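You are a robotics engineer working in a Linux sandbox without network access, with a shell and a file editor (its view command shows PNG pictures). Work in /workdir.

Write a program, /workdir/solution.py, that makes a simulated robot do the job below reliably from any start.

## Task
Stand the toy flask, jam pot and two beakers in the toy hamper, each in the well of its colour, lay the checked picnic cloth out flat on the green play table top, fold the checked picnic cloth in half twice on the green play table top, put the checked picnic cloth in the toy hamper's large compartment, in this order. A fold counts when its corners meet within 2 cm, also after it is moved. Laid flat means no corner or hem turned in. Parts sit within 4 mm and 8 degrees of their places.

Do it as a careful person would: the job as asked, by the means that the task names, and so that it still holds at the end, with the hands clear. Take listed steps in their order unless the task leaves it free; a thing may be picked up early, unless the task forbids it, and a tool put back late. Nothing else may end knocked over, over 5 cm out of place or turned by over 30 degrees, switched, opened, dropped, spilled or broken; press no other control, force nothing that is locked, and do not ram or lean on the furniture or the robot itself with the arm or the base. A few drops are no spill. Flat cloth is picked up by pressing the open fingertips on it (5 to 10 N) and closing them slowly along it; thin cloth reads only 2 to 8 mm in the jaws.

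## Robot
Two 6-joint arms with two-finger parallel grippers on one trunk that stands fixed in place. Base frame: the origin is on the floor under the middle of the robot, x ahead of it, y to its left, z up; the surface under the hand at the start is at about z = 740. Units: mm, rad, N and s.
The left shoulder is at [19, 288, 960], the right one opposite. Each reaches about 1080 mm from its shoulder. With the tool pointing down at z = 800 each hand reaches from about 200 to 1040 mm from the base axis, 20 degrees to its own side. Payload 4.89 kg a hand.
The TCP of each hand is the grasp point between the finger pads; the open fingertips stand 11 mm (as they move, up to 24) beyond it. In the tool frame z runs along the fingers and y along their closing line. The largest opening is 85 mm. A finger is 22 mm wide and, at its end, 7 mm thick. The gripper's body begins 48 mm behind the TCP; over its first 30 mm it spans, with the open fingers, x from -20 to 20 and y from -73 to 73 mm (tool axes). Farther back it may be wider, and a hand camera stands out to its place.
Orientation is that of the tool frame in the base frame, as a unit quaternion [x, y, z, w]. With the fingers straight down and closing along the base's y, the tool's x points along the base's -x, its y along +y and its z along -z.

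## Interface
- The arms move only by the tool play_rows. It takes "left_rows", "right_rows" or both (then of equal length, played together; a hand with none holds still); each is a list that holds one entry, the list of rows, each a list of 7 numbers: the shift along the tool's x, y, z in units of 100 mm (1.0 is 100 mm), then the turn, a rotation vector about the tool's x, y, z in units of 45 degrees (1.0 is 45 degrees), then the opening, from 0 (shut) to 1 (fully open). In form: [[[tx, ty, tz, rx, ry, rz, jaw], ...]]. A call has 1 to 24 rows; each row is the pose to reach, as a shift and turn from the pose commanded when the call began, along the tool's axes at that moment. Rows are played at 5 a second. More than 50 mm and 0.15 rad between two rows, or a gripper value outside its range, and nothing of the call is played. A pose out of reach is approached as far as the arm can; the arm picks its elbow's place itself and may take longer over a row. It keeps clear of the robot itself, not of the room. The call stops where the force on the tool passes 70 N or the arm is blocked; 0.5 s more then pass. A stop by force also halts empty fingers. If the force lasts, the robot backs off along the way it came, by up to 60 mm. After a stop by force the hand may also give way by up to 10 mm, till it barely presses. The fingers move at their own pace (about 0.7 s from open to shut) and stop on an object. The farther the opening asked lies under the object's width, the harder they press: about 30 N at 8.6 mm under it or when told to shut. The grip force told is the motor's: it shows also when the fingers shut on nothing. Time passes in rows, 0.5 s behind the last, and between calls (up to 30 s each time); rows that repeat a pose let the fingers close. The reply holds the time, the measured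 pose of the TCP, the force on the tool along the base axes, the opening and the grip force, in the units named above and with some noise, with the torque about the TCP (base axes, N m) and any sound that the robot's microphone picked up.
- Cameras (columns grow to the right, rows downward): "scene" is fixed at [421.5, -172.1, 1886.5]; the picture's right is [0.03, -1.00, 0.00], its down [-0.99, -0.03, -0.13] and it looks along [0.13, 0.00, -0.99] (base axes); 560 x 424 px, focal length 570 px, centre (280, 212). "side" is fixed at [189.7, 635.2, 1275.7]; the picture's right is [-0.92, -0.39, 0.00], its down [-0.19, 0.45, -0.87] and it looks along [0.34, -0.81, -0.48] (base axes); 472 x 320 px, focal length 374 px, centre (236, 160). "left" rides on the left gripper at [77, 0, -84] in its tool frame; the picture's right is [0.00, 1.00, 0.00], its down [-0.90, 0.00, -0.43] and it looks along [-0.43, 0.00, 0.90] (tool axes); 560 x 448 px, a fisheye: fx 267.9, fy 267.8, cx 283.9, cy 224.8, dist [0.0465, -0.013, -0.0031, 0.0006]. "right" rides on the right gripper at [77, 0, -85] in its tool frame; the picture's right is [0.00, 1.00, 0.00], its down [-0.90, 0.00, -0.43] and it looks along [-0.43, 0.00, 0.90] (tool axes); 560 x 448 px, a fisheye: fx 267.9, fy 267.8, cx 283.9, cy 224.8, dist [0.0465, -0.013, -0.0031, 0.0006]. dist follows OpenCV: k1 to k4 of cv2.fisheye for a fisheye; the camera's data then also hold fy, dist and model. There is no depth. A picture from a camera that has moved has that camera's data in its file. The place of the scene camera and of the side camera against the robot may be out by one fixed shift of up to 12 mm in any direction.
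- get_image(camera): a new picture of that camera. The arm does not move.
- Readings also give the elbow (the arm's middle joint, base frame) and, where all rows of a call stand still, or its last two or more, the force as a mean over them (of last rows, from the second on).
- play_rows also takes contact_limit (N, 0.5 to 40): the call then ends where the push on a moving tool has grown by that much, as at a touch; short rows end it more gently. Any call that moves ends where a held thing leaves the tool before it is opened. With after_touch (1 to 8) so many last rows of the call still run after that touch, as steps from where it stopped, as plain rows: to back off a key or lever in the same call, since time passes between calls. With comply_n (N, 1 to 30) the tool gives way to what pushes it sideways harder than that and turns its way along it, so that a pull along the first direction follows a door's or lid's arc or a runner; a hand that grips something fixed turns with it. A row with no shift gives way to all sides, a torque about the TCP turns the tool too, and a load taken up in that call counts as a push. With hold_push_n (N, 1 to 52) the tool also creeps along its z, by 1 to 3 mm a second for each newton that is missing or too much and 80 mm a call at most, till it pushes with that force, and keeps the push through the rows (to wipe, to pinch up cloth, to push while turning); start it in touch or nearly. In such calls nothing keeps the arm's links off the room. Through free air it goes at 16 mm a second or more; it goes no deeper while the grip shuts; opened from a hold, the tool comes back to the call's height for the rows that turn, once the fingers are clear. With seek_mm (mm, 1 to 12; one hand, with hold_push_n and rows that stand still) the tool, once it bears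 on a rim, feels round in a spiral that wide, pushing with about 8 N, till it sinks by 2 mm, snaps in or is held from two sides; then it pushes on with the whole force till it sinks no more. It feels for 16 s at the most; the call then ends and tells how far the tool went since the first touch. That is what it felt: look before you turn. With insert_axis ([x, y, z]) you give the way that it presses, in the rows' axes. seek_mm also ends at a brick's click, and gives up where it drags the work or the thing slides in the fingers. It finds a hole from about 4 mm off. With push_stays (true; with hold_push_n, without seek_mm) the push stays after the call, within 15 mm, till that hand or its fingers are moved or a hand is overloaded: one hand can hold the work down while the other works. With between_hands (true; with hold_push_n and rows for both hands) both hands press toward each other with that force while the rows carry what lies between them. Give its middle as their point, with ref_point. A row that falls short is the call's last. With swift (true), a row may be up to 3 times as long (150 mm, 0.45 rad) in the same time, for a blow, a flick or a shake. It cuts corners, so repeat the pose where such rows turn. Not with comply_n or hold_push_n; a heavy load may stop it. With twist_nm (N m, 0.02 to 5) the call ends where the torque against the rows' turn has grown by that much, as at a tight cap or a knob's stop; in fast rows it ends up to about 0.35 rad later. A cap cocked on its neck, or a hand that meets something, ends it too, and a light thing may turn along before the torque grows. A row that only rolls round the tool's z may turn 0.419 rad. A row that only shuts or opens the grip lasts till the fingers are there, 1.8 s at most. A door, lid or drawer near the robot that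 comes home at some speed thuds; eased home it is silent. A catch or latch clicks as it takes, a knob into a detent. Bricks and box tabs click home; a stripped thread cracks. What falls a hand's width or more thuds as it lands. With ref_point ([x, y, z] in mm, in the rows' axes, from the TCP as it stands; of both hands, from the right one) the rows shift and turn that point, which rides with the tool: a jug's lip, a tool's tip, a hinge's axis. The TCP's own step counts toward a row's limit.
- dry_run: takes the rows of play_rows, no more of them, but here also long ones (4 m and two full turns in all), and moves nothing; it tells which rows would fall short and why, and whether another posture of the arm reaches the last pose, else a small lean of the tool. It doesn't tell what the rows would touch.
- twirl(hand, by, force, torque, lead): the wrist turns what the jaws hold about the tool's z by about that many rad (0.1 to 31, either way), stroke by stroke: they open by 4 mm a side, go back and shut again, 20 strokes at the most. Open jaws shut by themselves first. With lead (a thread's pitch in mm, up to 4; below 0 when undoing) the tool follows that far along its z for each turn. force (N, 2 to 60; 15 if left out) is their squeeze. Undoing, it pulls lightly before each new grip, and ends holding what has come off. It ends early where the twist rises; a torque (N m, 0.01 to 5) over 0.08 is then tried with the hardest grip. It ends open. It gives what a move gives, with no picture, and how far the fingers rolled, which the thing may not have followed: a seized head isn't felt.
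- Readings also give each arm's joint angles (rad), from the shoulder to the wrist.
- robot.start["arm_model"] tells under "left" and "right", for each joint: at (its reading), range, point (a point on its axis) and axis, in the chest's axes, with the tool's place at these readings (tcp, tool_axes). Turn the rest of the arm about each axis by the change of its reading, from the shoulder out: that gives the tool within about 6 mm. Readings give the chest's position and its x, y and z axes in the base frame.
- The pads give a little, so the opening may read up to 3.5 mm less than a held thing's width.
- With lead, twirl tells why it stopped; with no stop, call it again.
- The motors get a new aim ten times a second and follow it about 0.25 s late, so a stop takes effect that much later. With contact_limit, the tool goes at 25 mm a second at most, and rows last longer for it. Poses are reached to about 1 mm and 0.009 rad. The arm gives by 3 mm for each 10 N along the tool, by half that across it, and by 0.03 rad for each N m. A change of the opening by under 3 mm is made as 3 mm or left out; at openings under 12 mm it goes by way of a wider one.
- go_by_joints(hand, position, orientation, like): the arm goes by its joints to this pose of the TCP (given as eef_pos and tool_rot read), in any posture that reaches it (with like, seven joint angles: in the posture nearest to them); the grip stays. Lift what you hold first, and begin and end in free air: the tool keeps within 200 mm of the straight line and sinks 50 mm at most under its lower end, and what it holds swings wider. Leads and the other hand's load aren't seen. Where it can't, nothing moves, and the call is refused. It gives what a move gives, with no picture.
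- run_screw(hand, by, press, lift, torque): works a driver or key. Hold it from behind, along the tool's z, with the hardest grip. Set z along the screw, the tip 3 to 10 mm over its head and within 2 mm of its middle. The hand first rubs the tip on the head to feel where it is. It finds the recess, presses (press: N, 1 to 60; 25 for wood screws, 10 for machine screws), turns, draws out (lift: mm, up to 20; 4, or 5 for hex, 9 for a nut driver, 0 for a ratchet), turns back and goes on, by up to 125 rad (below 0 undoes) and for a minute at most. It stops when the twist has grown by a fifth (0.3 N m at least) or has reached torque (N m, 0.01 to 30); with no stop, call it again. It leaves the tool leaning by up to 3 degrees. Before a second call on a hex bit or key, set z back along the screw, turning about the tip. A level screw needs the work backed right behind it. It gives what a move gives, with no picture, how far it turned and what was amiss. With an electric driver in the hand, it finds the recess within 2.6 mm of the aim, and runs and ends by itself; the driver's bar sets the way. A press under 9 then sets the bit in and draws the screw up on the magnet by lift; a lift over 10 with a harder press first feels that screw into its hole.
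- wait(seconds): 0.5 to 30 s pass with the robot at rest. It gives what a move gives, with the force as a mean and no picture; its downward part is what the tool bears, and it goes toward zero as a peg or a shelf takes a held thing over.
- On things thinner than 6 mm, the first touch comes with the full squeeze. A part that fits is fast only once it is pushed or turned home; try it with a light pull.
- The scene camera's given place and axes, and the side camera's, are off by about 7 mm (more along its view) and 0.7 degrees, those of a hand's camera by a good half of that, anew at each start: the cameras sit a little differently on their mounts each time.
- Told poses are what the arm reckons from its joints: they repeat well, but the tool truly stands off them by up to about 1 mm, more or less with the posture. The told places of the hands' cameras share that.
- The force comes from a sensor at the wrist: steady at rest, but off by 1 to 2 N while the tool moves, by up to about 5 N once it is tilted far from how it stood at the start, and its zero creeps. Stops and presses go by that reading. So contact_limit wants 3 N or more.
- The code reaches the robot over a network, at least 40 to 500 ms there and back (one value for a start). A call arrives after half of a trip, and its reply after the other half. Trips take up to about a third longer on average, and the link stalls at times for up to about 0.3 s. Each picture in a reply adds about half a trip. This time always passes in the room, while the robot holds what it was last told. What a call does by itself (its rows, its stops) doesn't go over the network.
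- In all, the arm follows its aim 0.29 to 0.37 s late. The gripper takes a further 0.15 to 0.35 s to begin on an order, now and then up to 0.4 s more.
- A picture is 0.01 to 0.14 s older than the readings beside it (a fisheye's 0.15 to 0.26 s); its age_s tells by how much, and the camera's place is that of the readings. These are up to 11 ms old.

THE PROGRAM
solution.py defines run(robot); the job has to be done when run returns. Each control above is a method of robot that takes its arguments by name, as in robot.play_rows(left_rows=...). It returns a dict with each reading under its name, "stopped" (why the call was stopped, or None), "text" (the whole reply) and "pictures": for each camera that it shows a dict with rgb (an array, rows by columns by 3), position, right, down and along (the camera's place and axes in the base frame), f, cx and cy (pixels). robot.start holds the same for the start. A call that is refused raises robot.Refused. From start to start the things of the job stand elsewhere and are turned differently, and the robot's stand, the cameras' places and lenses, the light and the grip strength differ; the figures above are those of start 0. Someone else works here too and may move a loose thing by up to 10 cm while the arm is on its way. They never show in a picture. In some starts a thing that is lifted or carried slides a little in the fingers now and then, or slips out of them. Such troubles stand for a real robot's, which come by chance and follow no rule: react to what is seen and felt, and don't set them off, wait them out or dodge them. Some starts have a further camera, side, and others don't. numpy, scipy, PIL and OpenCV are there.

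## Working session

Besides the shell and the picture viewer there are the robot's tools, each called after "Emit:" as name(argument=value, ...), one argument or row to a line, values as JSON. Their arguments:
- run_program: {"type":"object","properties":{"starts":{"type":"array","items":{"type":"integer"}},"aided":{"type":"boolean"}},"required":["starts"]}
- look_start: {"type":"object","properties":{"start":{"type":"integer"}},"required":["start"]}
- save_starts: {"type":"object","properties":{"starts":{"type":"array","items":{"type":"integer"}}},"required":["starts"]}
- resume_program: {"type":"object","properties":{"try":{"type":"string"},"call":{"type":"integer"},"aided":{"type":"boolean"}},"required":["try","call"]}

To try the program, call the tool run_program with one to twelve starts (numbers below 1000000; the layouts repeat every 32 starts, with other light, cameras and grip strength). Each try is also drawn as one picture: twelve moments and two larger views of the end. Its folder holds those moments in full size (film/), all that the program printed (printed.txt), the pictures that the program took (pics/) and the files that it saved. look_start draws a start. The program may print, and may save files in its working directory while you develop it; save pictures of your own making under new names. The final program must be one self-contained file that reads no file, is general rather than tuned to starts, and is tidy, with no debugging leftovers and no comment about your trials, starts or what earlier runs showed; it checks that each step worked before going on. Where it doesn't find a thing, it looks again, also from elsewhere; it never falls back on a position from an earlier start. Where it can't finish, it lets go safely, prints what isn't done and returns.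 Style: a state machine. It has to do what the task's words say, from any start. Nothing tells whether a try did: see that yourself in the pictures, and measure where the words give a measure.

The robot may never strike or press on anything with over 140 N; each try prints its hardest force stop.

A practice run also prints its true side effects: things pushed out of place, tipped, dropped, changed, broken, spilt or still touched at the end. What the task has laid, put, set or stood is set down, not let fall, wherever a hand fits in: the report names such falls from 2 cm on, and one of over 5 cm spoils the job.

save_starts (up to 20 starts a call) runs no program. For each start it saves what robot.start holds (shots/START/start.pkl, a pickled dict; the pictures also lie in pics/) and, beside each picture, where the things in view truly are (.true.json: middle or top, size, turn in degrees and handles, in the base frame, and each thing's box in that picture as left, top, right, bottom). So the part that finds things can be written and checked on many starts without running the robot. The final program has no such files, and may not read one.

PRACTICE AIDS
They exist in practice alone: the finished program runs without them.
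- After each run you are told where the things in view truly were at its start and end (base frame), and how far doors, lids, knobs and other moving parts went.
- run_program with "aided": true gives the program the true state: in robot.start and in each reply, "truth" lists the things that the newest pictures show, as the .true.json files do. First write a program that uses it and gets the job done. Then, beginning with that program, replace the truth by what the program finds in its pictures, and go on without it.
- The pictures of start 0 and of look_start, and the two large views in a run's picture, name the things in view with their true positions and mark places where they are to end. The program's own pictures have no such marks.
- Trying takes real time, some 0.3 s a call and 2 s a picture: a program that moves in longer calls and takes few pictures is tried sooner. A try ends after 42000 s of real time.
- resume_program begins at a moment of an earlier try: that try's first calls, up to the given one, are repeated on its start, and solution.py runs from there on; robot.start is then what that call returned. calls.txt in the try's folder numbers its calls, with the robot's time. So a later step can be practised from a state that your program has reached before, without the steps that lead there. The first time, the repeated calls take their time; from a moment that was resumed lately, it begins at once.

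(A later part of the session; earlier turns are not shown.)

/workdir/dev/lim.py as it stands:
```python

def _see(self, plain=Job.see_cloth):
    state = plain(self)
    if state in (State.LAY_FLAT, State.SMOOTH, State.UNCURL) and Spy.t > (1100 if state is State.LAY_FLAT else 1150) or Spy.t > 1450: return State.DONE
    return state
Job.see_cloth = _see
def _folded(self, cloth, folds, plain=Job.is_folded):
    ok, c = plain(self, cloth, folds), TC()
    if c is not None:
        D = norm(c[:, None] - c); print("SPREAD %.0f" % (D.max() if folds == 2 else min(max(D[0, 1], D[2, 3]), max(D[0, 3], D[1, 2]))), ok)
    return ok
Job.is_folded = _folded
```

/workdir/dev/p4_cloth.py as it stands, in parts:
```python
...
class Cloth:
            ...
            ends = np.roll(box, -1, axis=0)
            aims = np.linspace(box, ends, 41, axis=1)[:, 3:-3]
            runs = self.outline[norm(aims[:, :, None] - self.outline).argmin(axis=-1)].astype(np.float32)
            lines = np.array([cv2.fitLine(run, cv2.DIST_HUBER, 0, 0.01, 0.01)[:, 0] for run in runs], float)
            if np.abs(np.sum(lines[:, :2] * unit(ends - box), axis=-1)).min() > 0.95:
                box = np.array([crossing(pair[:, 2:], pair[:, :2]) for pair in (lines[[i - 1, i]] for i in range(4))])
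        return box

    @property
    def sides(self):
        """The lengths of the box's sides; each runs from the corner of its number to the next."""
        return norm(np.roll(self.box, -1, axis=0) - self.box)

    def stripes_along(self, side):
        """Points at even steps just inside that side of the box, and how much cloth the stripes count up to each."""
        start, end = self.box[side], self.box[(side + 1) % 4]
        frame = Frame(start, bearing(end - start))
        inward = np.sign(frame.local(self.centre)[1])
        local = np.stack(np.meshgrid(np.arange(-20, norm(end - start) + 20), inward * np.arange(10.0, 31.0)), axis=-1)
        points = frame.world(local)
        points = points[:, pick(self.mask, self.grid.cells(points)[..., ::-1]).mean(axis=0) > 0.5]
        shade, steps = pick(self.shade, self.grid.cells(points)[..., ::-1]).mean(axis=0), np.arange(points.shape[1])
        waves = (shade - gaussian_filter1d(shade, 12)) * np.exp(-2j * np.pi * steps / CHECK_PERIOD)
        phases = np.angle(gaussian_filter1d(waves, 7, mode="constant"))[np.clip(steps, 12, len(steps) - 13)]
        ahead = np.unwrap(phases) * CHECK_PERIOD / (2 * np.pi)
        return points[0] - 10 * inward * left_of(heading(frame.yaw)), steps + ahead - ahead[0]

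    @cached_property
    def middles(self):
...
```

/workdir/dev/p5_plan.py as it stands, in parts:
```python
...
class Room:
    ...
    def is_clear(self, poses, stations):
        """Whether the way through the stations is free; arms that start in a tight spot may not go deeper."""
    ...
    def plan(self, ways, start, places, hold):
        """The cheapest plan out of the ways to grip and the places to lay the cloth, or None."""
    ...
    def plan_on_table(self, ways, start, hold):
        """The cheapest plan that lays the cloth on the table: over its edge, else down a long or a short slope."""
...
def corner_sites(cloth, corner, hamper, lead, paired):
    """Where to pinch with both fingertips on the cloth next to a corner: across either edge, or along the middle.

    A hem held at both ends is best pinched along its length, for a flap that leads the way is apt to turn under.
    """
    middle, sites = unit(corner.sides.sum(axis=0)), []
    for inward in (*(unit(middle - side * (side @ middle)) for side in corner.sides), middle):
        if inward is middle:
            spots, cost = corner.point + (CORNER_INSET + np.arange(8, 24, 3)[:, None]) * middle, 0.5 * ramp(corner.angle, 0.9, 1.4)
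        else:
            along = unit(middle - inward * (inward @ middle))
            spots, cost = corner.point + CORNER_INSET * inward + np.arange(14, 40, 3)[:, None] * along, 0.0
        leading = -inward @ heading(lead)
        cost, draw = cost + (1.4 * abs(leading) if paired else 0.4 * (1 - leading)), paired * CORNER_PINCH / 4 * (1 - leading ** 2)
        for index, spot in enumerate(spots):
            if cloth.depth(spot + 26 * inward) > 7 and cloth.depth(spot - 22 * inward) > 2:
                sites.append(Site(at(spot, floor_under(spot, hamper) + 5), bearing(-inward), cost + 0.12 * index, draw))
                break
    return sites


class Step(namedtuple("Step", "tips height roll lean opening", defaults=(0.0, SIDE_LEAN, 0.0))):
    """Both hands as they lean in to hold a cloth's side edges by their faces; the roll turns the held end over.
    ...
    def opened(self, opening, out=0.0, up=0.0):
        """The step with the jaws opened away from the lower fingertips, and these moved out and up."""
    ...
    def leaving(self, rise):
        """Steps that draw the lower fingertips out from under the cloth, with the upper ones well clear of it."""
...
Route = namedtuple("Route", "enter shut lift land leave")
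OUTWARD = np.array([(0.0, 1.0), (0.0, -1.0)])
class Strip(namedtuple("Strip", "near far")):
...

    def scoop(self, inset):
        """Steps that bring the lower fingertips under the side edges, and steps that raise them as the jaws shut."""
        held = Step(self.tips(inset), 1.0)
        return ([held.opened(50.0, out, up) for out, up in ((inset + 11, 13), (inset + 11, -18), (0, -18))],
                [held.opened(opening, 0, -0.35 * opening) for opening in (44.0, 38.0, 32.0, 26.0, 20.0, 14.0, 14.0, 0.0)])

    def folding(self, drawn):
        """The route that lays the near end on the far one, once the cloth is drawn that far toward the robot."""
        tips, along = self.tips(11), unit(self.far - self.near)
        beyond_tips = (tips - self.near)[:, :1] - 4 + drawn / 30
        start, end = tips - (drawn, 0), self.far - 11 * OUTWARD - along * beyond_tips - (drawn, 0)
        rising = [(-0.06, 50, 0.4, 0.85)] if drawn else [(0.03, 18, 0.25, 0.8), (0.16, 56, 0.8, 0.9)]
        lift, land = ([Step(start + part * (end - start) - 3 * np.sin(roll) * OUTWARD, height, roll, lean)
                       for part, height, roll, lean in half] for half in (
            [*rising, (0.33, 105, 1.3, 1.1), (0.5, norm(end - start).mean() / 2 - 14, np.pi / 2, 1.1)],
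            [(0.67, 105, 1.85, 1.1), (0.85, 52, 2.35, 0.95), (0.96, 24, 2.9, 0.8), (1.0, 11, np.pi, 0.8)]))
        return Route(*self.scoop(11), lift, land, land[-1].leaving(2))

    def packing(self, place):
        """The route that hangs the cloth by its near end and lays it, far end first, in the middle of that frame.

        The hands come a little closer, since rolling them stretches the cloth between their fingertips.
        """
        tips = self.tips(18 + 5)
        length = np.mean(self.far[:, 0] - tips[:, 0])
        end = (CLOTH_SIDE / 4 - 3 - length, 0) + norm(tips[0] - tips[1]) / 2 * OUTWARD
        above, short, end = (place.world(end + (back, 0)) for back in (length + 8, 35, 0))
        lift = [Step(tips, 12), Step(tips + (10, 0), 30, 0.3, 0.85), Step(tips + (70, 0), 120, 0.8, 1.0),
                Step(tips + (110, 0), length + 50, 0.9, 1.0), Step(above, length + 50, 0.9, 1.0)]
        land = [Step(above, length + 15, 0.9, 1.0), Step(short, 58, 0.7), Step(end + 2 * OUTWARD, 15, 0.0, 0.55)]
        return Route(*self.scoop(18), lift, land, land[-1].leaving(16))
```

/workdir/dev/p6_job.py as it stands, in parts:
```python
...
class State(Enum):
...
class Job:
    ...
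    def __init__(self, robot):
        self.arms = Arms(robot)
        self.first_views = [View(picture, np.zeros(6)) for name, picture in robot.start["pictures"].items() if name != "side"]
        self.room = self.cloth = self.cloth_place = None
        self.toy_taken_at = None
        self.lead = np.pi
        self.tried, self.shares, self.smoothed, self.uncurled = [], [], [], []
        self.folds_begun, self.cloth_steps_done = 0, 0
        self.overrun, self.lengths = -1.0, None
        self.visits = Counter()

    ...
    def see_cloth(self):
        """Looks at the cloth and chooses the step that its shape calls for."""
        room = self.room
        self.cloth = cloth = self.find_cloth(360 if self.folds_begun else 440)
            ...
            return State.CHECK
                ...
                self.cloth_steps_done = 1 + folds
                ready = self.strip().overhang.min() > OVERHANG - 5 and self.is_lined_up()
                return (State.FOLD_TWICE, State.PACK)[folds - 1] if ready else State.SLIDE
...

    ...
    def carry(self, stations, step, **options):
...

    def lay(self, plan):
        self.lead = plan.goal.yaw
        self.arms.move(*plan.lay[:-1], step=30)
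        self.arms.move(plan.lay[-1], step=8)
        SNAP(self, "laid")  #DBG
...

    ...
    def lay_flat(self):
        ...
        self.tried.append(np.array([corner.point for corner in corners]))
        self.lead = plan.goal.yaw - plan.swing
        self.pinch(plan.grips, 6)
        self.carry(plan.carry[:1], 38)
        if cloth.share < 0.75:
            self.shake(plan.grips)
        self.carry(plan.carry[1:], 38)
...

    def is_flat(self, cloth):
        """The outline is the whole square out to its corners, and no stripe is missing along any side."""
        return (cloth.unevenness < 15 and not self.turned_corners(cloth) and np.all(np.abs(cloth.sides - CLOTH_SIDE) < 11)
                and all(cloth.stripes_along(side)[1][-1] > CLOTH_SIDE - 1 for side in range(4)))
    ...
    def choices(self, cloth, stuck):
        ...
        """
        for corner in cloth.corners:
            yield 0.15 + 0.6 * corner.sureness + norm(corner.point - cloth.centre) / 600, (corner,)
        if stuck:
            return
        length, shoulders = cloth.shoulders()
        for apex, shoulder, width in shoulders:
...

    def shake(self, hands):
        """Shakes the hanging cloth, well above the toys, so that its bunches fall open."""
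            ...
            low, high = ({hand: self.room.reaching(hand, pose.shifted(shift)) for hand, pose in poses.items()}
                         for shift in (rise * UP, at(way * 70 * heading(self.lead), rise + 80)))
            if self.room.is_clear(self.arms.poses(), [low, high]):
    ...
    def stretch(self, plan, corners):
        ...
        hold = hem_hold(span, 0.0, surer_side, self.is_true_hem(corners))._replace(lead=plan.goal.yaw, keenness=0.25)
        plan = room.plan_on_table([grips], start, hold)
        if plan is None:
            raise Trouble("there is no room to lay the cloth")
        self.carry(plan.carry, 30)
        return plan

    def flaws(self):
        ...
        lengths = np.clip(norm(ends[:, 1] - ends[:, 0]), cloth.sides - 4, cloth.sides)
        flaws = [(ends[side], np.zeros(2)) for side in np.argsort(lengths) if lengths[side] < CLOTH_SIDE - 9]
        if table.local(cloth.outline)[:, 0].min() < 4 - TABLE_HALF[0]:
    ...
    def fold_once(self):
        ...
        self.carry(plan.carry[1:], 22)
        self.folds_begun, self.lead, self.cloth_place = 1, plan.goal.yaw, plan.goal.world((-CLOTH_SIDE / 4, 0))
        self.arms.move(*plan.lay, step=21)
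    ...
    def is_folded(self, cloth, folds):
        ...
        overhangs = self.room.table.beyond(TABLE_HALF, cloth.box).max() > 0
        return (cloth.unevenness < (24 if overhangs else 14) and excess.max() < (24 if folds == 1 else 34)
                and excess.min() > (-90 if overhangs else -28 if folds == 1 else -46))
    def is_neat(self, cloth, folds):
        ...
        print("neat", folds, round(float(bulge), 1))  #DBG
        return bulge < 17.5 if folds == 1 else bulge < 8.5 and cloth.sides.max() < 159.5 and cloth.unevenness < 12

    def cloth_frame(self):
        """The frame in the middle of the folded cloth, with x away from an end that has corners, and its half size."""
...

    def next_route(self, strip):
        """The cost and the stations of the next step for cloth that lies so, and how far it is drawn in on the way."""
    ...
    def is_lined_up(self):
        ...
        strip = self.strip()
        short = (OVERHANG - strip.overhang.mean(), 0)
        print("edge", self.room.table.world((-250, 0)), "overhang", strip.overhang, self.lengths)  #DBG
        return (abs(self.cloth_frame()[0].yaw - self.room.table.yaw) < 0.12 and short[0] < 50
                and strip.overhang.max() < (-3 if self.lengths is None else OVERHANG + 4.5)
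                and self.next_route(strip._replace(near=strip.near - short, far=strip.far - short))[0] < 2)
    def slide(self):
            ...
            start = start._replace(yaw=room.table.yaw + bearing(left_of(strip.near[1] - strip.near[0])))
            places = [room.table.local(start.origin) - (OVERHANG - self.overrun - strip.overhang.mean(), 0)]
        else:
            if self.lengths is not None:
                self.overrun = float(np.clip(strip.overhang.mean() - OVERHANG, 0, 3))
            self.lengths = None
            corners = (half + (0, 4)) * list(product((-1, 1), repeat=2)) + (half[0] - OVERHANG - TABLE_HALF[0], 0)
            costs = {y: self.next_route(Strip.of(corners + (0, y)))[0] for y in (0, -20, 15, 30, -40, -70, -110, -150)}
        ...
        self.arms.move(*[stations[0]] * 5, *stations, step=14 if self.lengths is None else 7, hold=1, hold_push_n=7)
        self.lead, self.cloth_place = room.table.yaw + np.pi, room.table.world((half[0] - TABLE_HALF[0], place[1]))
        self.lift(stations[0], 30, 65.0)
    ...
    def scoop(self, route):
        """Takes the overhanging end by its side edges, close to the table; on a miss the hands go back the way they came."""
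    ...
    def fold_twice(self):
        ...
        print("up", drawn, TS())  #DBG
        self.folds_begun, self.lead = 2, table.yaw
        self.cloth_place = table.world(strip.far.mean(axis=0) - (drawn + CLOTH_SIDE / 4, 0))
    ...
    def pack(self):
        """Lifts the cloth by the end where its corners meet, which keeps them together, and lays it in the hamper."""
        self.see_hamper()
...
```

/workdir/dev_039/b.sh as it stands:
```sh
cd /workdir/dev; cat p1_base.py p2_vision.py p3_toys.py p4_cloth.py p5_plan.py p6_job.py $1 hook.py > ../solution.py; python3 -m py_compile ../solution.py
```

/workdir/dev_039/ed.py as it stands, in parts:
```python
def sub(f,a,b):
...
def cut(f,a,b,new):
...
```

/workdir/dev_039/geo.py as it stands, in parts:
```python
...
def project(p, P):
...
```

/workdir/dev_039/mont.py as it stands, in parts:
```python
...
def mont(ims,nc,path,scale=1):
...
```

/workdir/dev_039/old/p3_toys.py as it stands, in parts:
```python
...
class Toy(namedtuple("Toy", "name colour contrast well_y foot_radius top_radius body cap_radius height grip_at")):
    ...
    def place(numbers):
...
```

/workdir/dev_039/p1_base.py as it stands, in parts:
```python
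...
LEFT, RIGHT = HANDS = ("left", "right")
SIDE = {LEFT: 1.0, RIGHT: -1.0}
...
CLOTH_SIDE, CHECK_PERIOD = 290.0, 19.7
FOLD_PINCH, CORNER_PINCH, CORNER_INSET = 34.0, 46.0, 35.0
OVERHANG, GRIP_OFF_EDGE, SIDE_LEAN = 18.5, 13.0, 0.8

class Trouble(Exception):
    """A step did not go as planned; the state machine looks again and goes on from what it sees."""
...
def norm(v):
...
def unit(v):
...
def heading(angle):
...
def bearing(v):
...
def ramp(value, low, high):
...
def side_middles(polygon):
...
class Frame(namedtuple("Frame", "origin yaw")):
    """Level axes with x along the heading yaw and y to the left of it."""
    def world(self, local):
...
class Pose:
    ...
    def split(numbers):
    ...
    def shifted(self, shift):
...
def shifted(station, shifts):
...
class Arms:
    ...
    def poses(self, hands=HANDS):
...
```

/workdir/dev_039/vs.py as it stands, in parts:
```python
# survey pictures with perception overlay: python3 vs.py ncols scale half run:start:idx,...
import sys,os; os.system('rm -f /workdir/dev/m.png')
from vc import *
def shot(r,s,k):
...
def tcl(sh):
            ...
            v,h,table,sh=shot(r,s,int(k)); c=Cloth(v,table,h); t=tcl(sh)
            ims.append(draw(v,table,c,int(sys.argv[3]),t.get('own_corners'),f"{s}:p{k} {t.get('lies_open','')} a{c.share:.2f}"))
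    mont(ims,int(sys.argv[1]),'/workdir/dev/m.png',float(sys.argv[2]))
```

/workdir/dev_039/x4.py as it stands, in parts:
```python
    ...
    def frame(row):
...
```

```bash
cd /workdir/dev; cat > pz.py <<'E'
# zoom on the jaws: python3 pz.py ncols run:start:idx,..
import sys; A=sys.argv[1:]; sys.argv=sys.argv[:1]
from vs import *
ims=[]
for a in A[1:]:
    r,s,ks=a.split(':')
    for k in ks.split(','):
        v,h,table,sh=shot(r,s,int(k)); im=np.clip(v.rgb,0,255).astype(np.uint8).copy(); t=tcl(sh); P=[v.project(p) for p in t.get('own_corners',[])]
        c=np.array([284,270]) if norm(v.position-t['own_corners'][0])<200 else np.clip(np.mean(P,axis=0),[95,75],[465,373]).astype(int)
        im=cv2.resize(im[c[1]-75:c[1]+75,c[0]-95:c[0]+95],None,fx=2,fy=2,interpolation=cv2.INTER_CUBIC)
        for p in P: cv2.circle(im,tuple(int(x) for x in 2*(p-c+[95,75])),3,(0,0,255),1)
        cv2.putText(im,f'{s}:p{k}',(3,14),0,.5,(255,255,0),1); ims.append(im)
mont(ims,int(A[0]),'/workdir/dev/m.png',1.0)
E
python3 pz.py 4 40:72:76,78,80,81 40:66:123,125,127,128 40:73:125,127,129,131
```

```text
(no output)
```

View /workdir/dev/m.png

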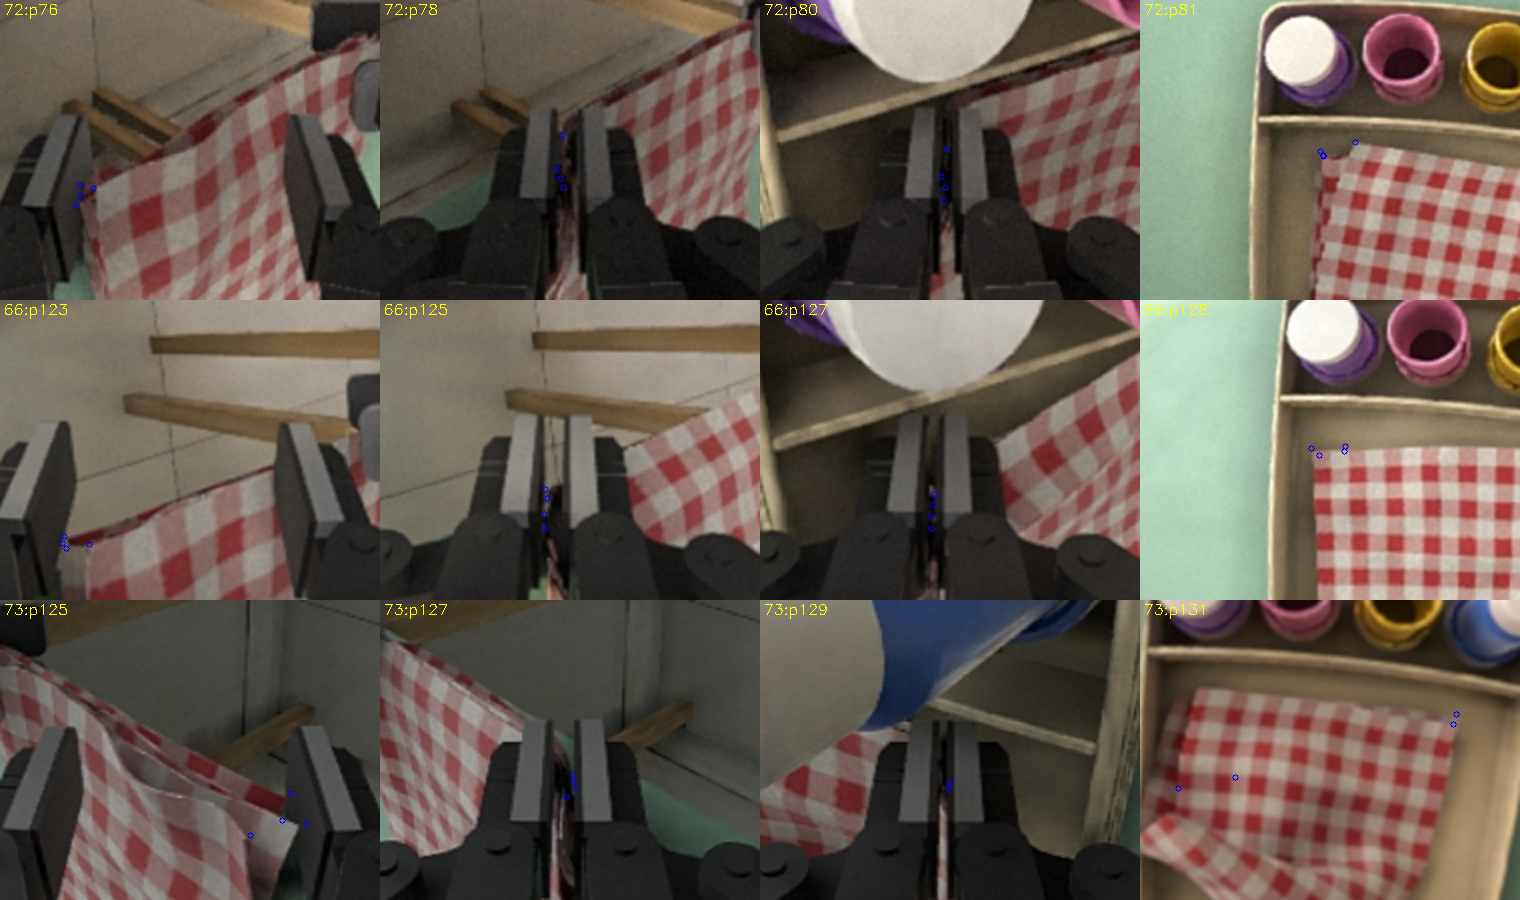

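```bash
cd /workdir; cat dev/rs.py; cat dev/x11.py | head -40
```

```text
# build solution.py for a resume: python3 rs.py run start STATE [extra.py]   (extra may define exp(job))
import sys,pickle,os,numpy as np
r,s,state=int(sys.argv[1]),sys.argv[2],sys.argv[3]
K=pickle.load(open(f'/workdir/runs/{r:03d}_start{s}/shots.pkl','rb'))['keep']
src=f'''

def _init(self, robot, plain=Job.__init__):
    robot.start = dict(robot.start, pictures={{}}); plain(self, robot)
    hamper = Frame(np.array({list(map(float,K['hamper'][0]))}), {float(K['hamper'][1])})
    self.room = Room(Frame(hamper.origin + [75, -268], 0.0), hamper); self.arms.mount_error = np.array({list(map(float,K['cal']))})
    KEEP.update(cal=self.arms.mount_error, hamper=tuple(hamper))
    if "{state}" != "STAND_TOYS": self.room.stood = list(TOYS)
Job.__init__ = _init
Job.survey = lambda self: exp(self) or State.{state}
def exp(job): pass
'''
for f in sys.argv[4:]: src+=open('/workdir/dev/'+f).read()
open('/workdir/dev/_rs.py','w').write(src); os.system('sh /workdir/dev/b.sh _rs.py')

def _see(self):
    room, arms = self.room, self.arms
    room.table = find_near_edge(self.look_at(at(room.table.world((-150, 0)), TABLE_Z), 360), room.table)
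    y0 = 18 if room.hamper.origin[1] < -50 else 0
    near = -268.5
    st = Strip.of(np.array([(near, y0 + 74), (near, y0 - 74), (near + 297, y0 + 74), (near + 297, y0 - 74.)]))
    cost, route = room.stations(st.folding(0))
    def tell(tag, pics=False):
        for h in HANDS:
            r = arms.readings; P = Posture(h, arms.pose(h))
            print(tag, h, arms.pose(h).numbers, "F", r[h + "_contact_force"], "M", r[h + "_moment"], "q", r[h + "_joint angles"], "elbow", r[h + "_elbow"], "model", P.balls[19], P.balls[15])
        if pics:
            for c in ("scene", "side", "left", "right"):
                with suppress(Exception): arms.look(c)
    ahead = at(heading(room.table.yaw), 0)
    above, beside = (shifted(s, dict.fromkeys(HANDS, -6 * ahead)) for s in route.enter[:2])
    self.travel(above); tell("above")
    for h in HANDS:
        print("touch", h, arms.move({h: beside[h]}, step=6, contact_limit=5))
    tell("beside", True)
    try:
        shifts = {hand: self.feel_edge(hand, route.enter[1][hand], ahead) for hand in HANDS}
        b, under, *shut = (shifted(s, shifts) for s in (*route.enter[1:], *route.shut))
        arms.move(b, under, step=6); tell("under")
        for s in shut:
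            arms.move(s); tell("shut")
    except Trouble as t:
        print(t); tell("stop", True)
    return State.DONE
Job.see_cloth = _see
```

```bash
cd /workdir/dev; python3 f1.py 040 | sed 's/040://'; grep -h -E "p45 " /workdir/runs/040_start66/log.txt | grep SEE | cut -c1-200; for f in /workdir/runs/0{35,37,39,40}_start*/log.txt; do awk -v f=$(echo $f | sed 's/.*runs.//; s/_start/:/; s/.log.txt//') '/ SEE /{last=$0; if(w){print f, w, "=>", substr($0,index($0,"open"),16); w=""}} /== FOLD_ONCE/{split(last,a," "); w=a[2] " " substr(last,index(last,"open"))}' $f; done | sed 's/ True//; s/open //g; s/share /a/' | awk '{print}' | sort -k3,3 | cut -c1-100
```

```text
fold 1
  5 72:p53 [149 149 294 297] u5.3 T10 z5[(0,-5),(2,-1)]
  5 76:p111 [147 148 293 302] u11.8 T21 z7[(-5,-1),(1,2)]
  5 76:p52 [146 151 293 300] u4.2 T10 z5[(1,5),(0,0)]
  5 84:p55 [146 150 297 298] u5.9 T9 z5[(-1,3),(-1,-5)]
  6 66:p75 [146 148 296 296] u4.6 T9 z8[(2,0),(-2,-6)]
  6 73:p103 [146 150 295 296] u3.4 T15 z11[(-4,-1),(3,-6)]
  6 89:p85 [150 151 297 300] u6.2 T13 z10[(3,-6),(-2,4)]
  7 66:p42 [147 148 294 295] u10.4 T15 z12[(-4,-6),(-1,-3)]
  8 68:p52 [150 151 294 298] u11.1 T16 z11[(1,-8),(6,2)]
 10 90:p58 [147 148 296 299] u4.4 T12 z12[(-4,-3),(4,-10)]
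 15 70:p76 [146 150 294 304] u10.2 T17 z3[(-2,-7),(2,15)]
 25 61:p51 [150 150 293 296] u15.1 T24 z1[(20,15),(1,-6)]
fold 2
  4 84:p69 [147 149 150 153] u3.1 T20 z11
  6 72:p67 [145 146 149 154] u3.9 T16 z5
  7 66:p112 [138 148 153 154] u5.8 T27 z7
  7 89:p111 [147 149 150 152] u4.0 T22 z11
  9 73:p117 [143 152 153 155] u7.6 T23 z10
 15 76:p66 [146 148 152 162] u11.2 T15 z8
 16 90:p72 [148 151 152 160] u14.2 T18 z5
 17 76:p125 [148 151 152 152] u3.7 T22 z7
 18 68:p66 [147 150 154 155] u6.9 T17 z11
147 70:p90 [149 149 153 173] u11.6 T18 z4
[151 p45 373s] SEE 628,-112,4 633,-115,1 338,-119,1 340,-116,11 open 0.49 top 19 share 0.52 True [303. 147. 297. 144.] unev 14.1
040:68 p50 0.93 top 20 a0.98 [286. 289. 286. 284.] unev 9.8 => 0.49 top 16
040:70 p74 0.93 top 13 a1.00 [292. 289. 287. 289.] unev 5.5 => 0.5 top 17 
037:30 p48 0.94 top 12 a0.99 [296. 288. 283. 284.] unev 9.9 => 0.5 top 15 
037:4 p44 0.94 top 25 a0.99 [287. 290. 285. 289.] unev 8.4 => 0.49 top 25
037:2 p56 0.95 top 10 a1.00 [295. 292. 290. 282.] unev 7.7 => 0.51 top 10
039:40 p43 0.95 top 10 a1.00 [287. 285. 289. 297.] unev 8.9 => 0.49 top 24
039:52 p80 0.95 top 13 a1.00 [289. 295. 288. 287.] unev 10.5 => 0.49 top 17
039:53 p41 0.95 top 12 a1.01 [282. 290. 297. 292.] unev 5.2 => 0.5 top 12 
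035:14 p38 0.96 top 12 a1.01 [298. 283. 288. 295.] unev 7.1 => 0.5 top 12 
035:5 p36 0.96 top 10 a1.01 [298. 288. 286. 291.] unev 5.2 => 0.51 top 11
037:9 p58 0.96 top 19 a1.01 [289. 288. 297. 285.] unev 8.1 => 0.5 top 21 
039:36 p105 0.96 top 15 a1.02 [295. 293. 286. 292.] unev 5.1 => 0.5 top 10 
039:52 p115 0.96 top 12 a1.02 [288. 289. 292. 295.] unev 12.4 => 0.49 top 18
040:73 p101 0.96 top 13 a1.02 [292. 290. 296. 290.] unev 5.8 => 0.51 top 15
040:76 p50 0.96 top 9 a1.01 [286. 293. 288. 294.] unev 7.8 => 0.5 top 10 
040:84 p53 0.96 top 7 a1.02 [295. 287. 297. 294.] unev 6.7 => 0.51 top 9 
040:89 p83 0.96 top 14 a1.01 [287. 288. 285. 298.] unev 8.6 => 0.5 top 13 
040:90 p56 0.96 top 10 a1.01 [294. 287. 293. 287.] unev 9.6 => 0.52 top 12
035:0 p42 0.97 top 9 a1.02 [296. 291. 292. 290.] unev 4.2 => 0.52 top 11
035:3 p38 0.97 top 11 a1.03 [292. 294. 298. 288.] unev 7.8 => 0.51 top 12
037:1 p43 0.97 top 11 a1.01 [293. 292. 293. 283.] unev 4.2 => 0.53 top 11
039:34 p114 0.97 top 10 a1.01 [291. 291. 289. 294.] unev 7.4 => 0.5 top 14 
039:36 p41 0.97 top 18 a1.02 [291. 289. 291. 294.] unev 8.3 => 0.5 top 9 s
039:37 p85 0.97 top 10 a1.02 [293. 292. 289. 291.] unev 6.2 => 0.49 top 20
039:38 p49 0.97 top 8 a1.01 [290. 289. 292. 291.] unev 4.6 => 0.5 top 13 
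039:56 p52 0.97 top 9 a1.03 [298. 286. 294. 292.] unev 8.3 => 0.52 top 8 
040:61 p49 0.97 top 9 a1.01 [286. 292. 296. 288.] unev 6.2 => 0.49 top 24
040:66 p40 0.97 top 11 a1.02 [288. 290. 294. 292.] unev 6.1 => 0.51 top 15
040:66 p73 0.97 top 14 a1.01 [290. 286. 287. 297.] unev 6.2 => 0.51 top 9 
035:1 p45 0.98 top 11 a1.02 [294. 296. 295. 285.] unev 6.2 => 0.49 top 17
037:24 p41 0.98 top 9 a1.03 [292. 289. 293. 295.] unev 5.5 => 0.49 top 13
039:46 p71 0.98 top 19 a1.02 [290. 293. 293. 293.] unev 7.4 => 0.51 top 22
040:72 p51 0.98 top 9 a1.03 [289. 299. 296. 289.] unev 5.9 => 0.52 top 10
035:9 p39 0.99 top 15 a1.04 [294. 295. 295. 294.] unev 6.7 => 0.53 top 16
040:76 p109 0.99 top 8 a1.03 [298. 293. 288. 294.] unev 5.6 => 0.5 top 21 
```

```bash
cd /workdir/dev; cp -r /workdir/dev /workdir/dev_040; cat > ed7.py <<'E'
from ed import *
B,C,P,J='p1_base.py','p4_cloth.py','p5_plan.py','p6_job.py'
sub(B,"OVERHANG, GRIP_OFF_EDGE, SIDE_LEAN = 18.5, 13.0, 0.8","OPEN_END_OVERHANG, FOLD_OVERHANG, GRIP_OFF_EDGE, SIDE_LEAN = 18.5, 27.0, 13.0, 0.8")
cut(P,"    def scoop(self, inset):","    def folding(",'''    def scoop(self, inset, widest):
        """Steps that bring the lower fingertips under the side edges, and steps that raise them as the jaws shut."""
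        held = Step(self.tips(inset), 1.0)
        return ([held.opened(widest, out, up) for out, up in ((inset + 11, 13), (inset + 11, -18), (0, -18))],
                [held.opened(opening, 0, max(-0.35 * opening, -18)) for opening in (*np.arange(widest - 6, 13, -6), 14.0, 0.0)])

''')
sub(P,"self.scoop(11)","self.scoop(11, 50.0)")
cut(P,"    def packing(",None,'''    def packing(self, place):
        """The route that hangs the cloth by its near end and draws it over the far rim into the compartment's frame.

        The rim combs the free corners backward. The hands come a little closer, since rolling them stretches the
        cloth between their fingertips.
        """
        tips = self.tips(18 + 5)
        length, across = np.mean(self.far[:, 0] - tips[:, 0]), norm(tips[0] - tips[1]) / 2 * OUTWARD
        behind, over, short, end = (place.world(across + (x, 0)) for x in (114, 40, -20, CLOTH_SIDE / 4 - length))
        lift = [Step(tips, 12), Step(tips + (10, 0), 30, 0.3, 0.85), Step(tips + (70, 0), 120, 0.8, 1.0),
                Step(tips + (110, 0), length + 50, 0.9, 1.0), Step(behind, length + 50, 0.9, 1.0)]
        land = [Step(behind, length + 12, 0.9, 1.0), Step(over, 102, 0.7, 0.9), Step(short, 55, 0.35),
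                Step(end + 2 * OUTWARD, 15, 0.0, 0.55)]
        return Route(*self.scoop(18, 68.0), lift, land, land[-1].leaving(16))
''')
s=open(J).read()
s=s.replace("> OVERHANG - 5","> self.overhang - 5").replace("(OVERHANG - strip","(self.overhang - strip").replace("else OVERHANG + 4.5","else self.overhang + 4.5").replace("(OVERHANG - self.overrun","(self.overhang - self.overrun").replace("mean() - OVERHANG","mean() - self.overhang").replace("half[0] - OVERHANG","half[0] - self.overhang")
open(J,'w').write(s); assert " OVERHANG" not in s and "(OVERHANG" not in s
cut(J,"    def cloth_frame(self):","    def next_route(",'''    @property
    def overhang(self):
        """How far the end that is taken next may stand out over the table's edge without drooping much."""
        return FOLD_OVERHANG if self.cloth_steps_done == 3 else OPEN_END_OVERHANG

    def cloth_frame(self):
        """The frame in the middle of the folded cloth, with x away from the end that is taken next, and its half size."""
        box = self.cloth.box
        halves = side_middles(box) - box.mean(axis=0)
        ahead = np.argmax((self.cloth_steps_done == 2) * norm(halves) + 0.1 * halves @ heading(self.room.table.yaw))
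        return Frame(box.mean(axis=0), bearing(halves[ahead])), norm(halves[[ahead, ahead - 1]])

''')
sub(J,"self.lead, self.cloth_place = room.table.yaw + np.pi, room.table.world((half","self.cloth_place = room.table.world((half")
sub(J,"self.folds_begun, self.lead = 2, table.yaw","self.folds_begun = 2")
sub(J,"self.folds_begun, self.lead, self.cloth_place = 1, plan.goal.yaw, plan","self.folds_begun, self.cloth_place = 1, plan")
sub(J,"        self.lead = np.pi\n","")
sub(J,"    def lay(self, plan):\n        self.lead = plan.goal.yaw\n","    def lay(self, plan):\n")
sub(J,"        self.lead = plan.goal.yaw - plan.swing\n","")
sub(J,"        self.lead = plan.goal.yaw\n","")
sub(J,"self.shake(plan.grips)","self.shake(plan.grips, plan.goal.yaw - plan.swing)")
sub(J,"def shake(self, hands):","def shake(self, hands, lead):")
sub(J,"heading(self.lead)","heading(lead)")
sub(J,'''"""Lifts the cloth by the end where its corners meet, which keeps them together, and lays it in the hamper."""''','''"""Lifts the cloth by its last fold, which leaves the corners undisturbed, and lays it in the hamper."""''')
sub(J,"(cloth.unevenness < (24 if overhangs else 14)","(cloth.unevenness < (24 if overhangs else 18)")
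sub(J,"        return bulge < 17.5 if folds == 1 else bulge < 8.5 and cloth.sides.max() < 159.5 and cloth.unevenness < 12\n",
'''        if folds == 1:
            return bulge < 12.5 and cloth.unevenness < 14
        return bulge < 8.5 and cloth.unevenness < 12 and cloth.sides.max() < 159.5
''')
sub(J,'''        for corner in cloth.corners:
            yield 0.15 + 0.6 * corner.sureness + norm(corner.point - cloth.centre) / 600, (corner,)
        if stuck:
            return
''','''        doubled = cloth.share < 0.6 and cloth.unevenness < 26
        for corner in cloth.corners:
            yield 0.15 + 0.6 * corner.sureness + norm(corner.point - cloth.centre) / 600 - 0.8 * ramp(cloth.share, 0.4, 0.5), (corner,)
        if stuck or doubled:
            return
''')
sub(J,'''        plan = room.plan_on_table([grips], start, hold)
        if plan is None:
            raise Trouble("there is no room to lay the cloth")
        self.carry(plan.carry, 30)
        return plan
''','''        if better := room.plan_on_table([grips], start, hold):
            self.carry(better.carry, 30)
            return better
        excess = max(norm(plan.lay[0][LEFT].tip - plan.lay[0][RIGHT].tip) - norm(line) + 8, 0)
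        lay = [shifted(station, {hand: -SIDE[hand] * excess / 2 * unit(line) for hand in HANDS}) for station in plan.lay]
        if not room.is_clear(arms.poses(), lay):
            raise Trouble("there is no room to lay the cloth")
        return plan._replace(lay=lay)
''')
sub(J,"        return (cloth.unevenness < 15 and not","        return (self.is_wide(cloth) and cloth.unevenness < 15 and not")
sub(J,"    def is_flat(self",'''    def is_wide(self, cloth):
        """Small ripples spoil the folds, so at first the outline has to hold the whole area of the cloth."""
        return cloth.share > 1.005 - 0.015 * ramp(self.visits[State.LAY_FLAT], 8, 20)

    def is_flat(self''')
sub(J,"if lengths[side] < CLOTH_SIDE - 9]","if lengths[side] < CLOTH_SIDE - (9 if self.is_wide(cloth) else 4)]")
E
python3 ed7.py && sh b.sh lim.py && grep -n "lead" sim.py | head; (timeout 400 python3 sim.py 15 24 2>&1 | tail -4 | cut -c1-250) & (timeout 400 python3 sim.py 14 2 4 2>&1 | tail -4 | cut -c1-250); wait
```

```text
65:        lead=bearing(m-far[-1]); L=294
69:            s.cf=Frame(Frame(m[:2]+o*heading(lead),lead).world((0,158*sg)),lead+a*sg); s.poly=P*[1,sg]; s.log.append(s.stage); return
74:        s.cf=Frame(m[:2]+o*heading(lead),lead+s.rng.normal()*.02); s.poly=np.array(P,float); s.log.append(s.stage)
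95:    builtins.print(n,f.h.origin.astype(int),' '.join(f.log),'%ds'%f.st['time_s'],'cpu%d'%(time.time()-t0),np.round(f.worst),'costs',' '.join(m[1]+'@'+m[2] for l in L for m in [re.search(r'cost (\S+) swing \S+ lead (\S+)',l)] if m),[l[-110:] for l in L if 'While' in l or 'Error' in l or 'TIGHT' in l][:2],flush=True)
14 [ 650 -167] kite as flat half quarter packed 504s cpu37 [ 0. -5.] costs 1.2@119 4.0@0 9.0@-180 2.7@0 [' 6. -5.] [ 461.9 -378.7  741.6   -0.    -0.    -0.8   68. ] [ 461.9 -431.6  741.6   -0.     0.     0.8   68. ]']
2 [500  83] kite as flat half quarter packed 484s cpu39 [ 1. -8.] costs 0.5@135 1.5@0 3.8@-90 0.3@0 [' 6. -8.] [ 312.  -158.7  741.6    0.     0.    -0.8   68. ] [ 301.9 -210.7  737.8    0.    -0.4    0.7   68. ]']
4 [800  83] kite as flat half quarter packed 496s cpu36 [-2. -4.] costs 0.7@105 2.6@90 3.6@0 0.4@0 [' 6. -4.] [ 612.  -158.4  741.6    0.     0.    -0.8   68. ] [ 612.  -211.5  741.6    0.    -0.     0.8   68. ]']
15 [850  33] kite as kite as kite as flat half quarter packed 721s cpu79 [ 1. -4.] costs 1.0@105 4.7@-90 0.8@104 4.6@-90 0.8@104 4.7@-90 6.6@-180 1.6@0 [' 6. -4.] [ 661.9 -208.6  741.6   -0.    -0.    -0.8   68. ] [ 661.9 -262.4  741.6   -0.     0.  
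24 [ 500 -117] kite as flat half quarter packed 518s cpu36 [-1. -9.] costs 0.9@150 2.2@0 4.8@-90 2.2@0 [' 6. -9.] [ 311.7 -360.5  733.5   -0.    -0.    -0.6   68. ] [ 311.7 -410.8  741.6   -0.     0.     0.8   68. ]']
```

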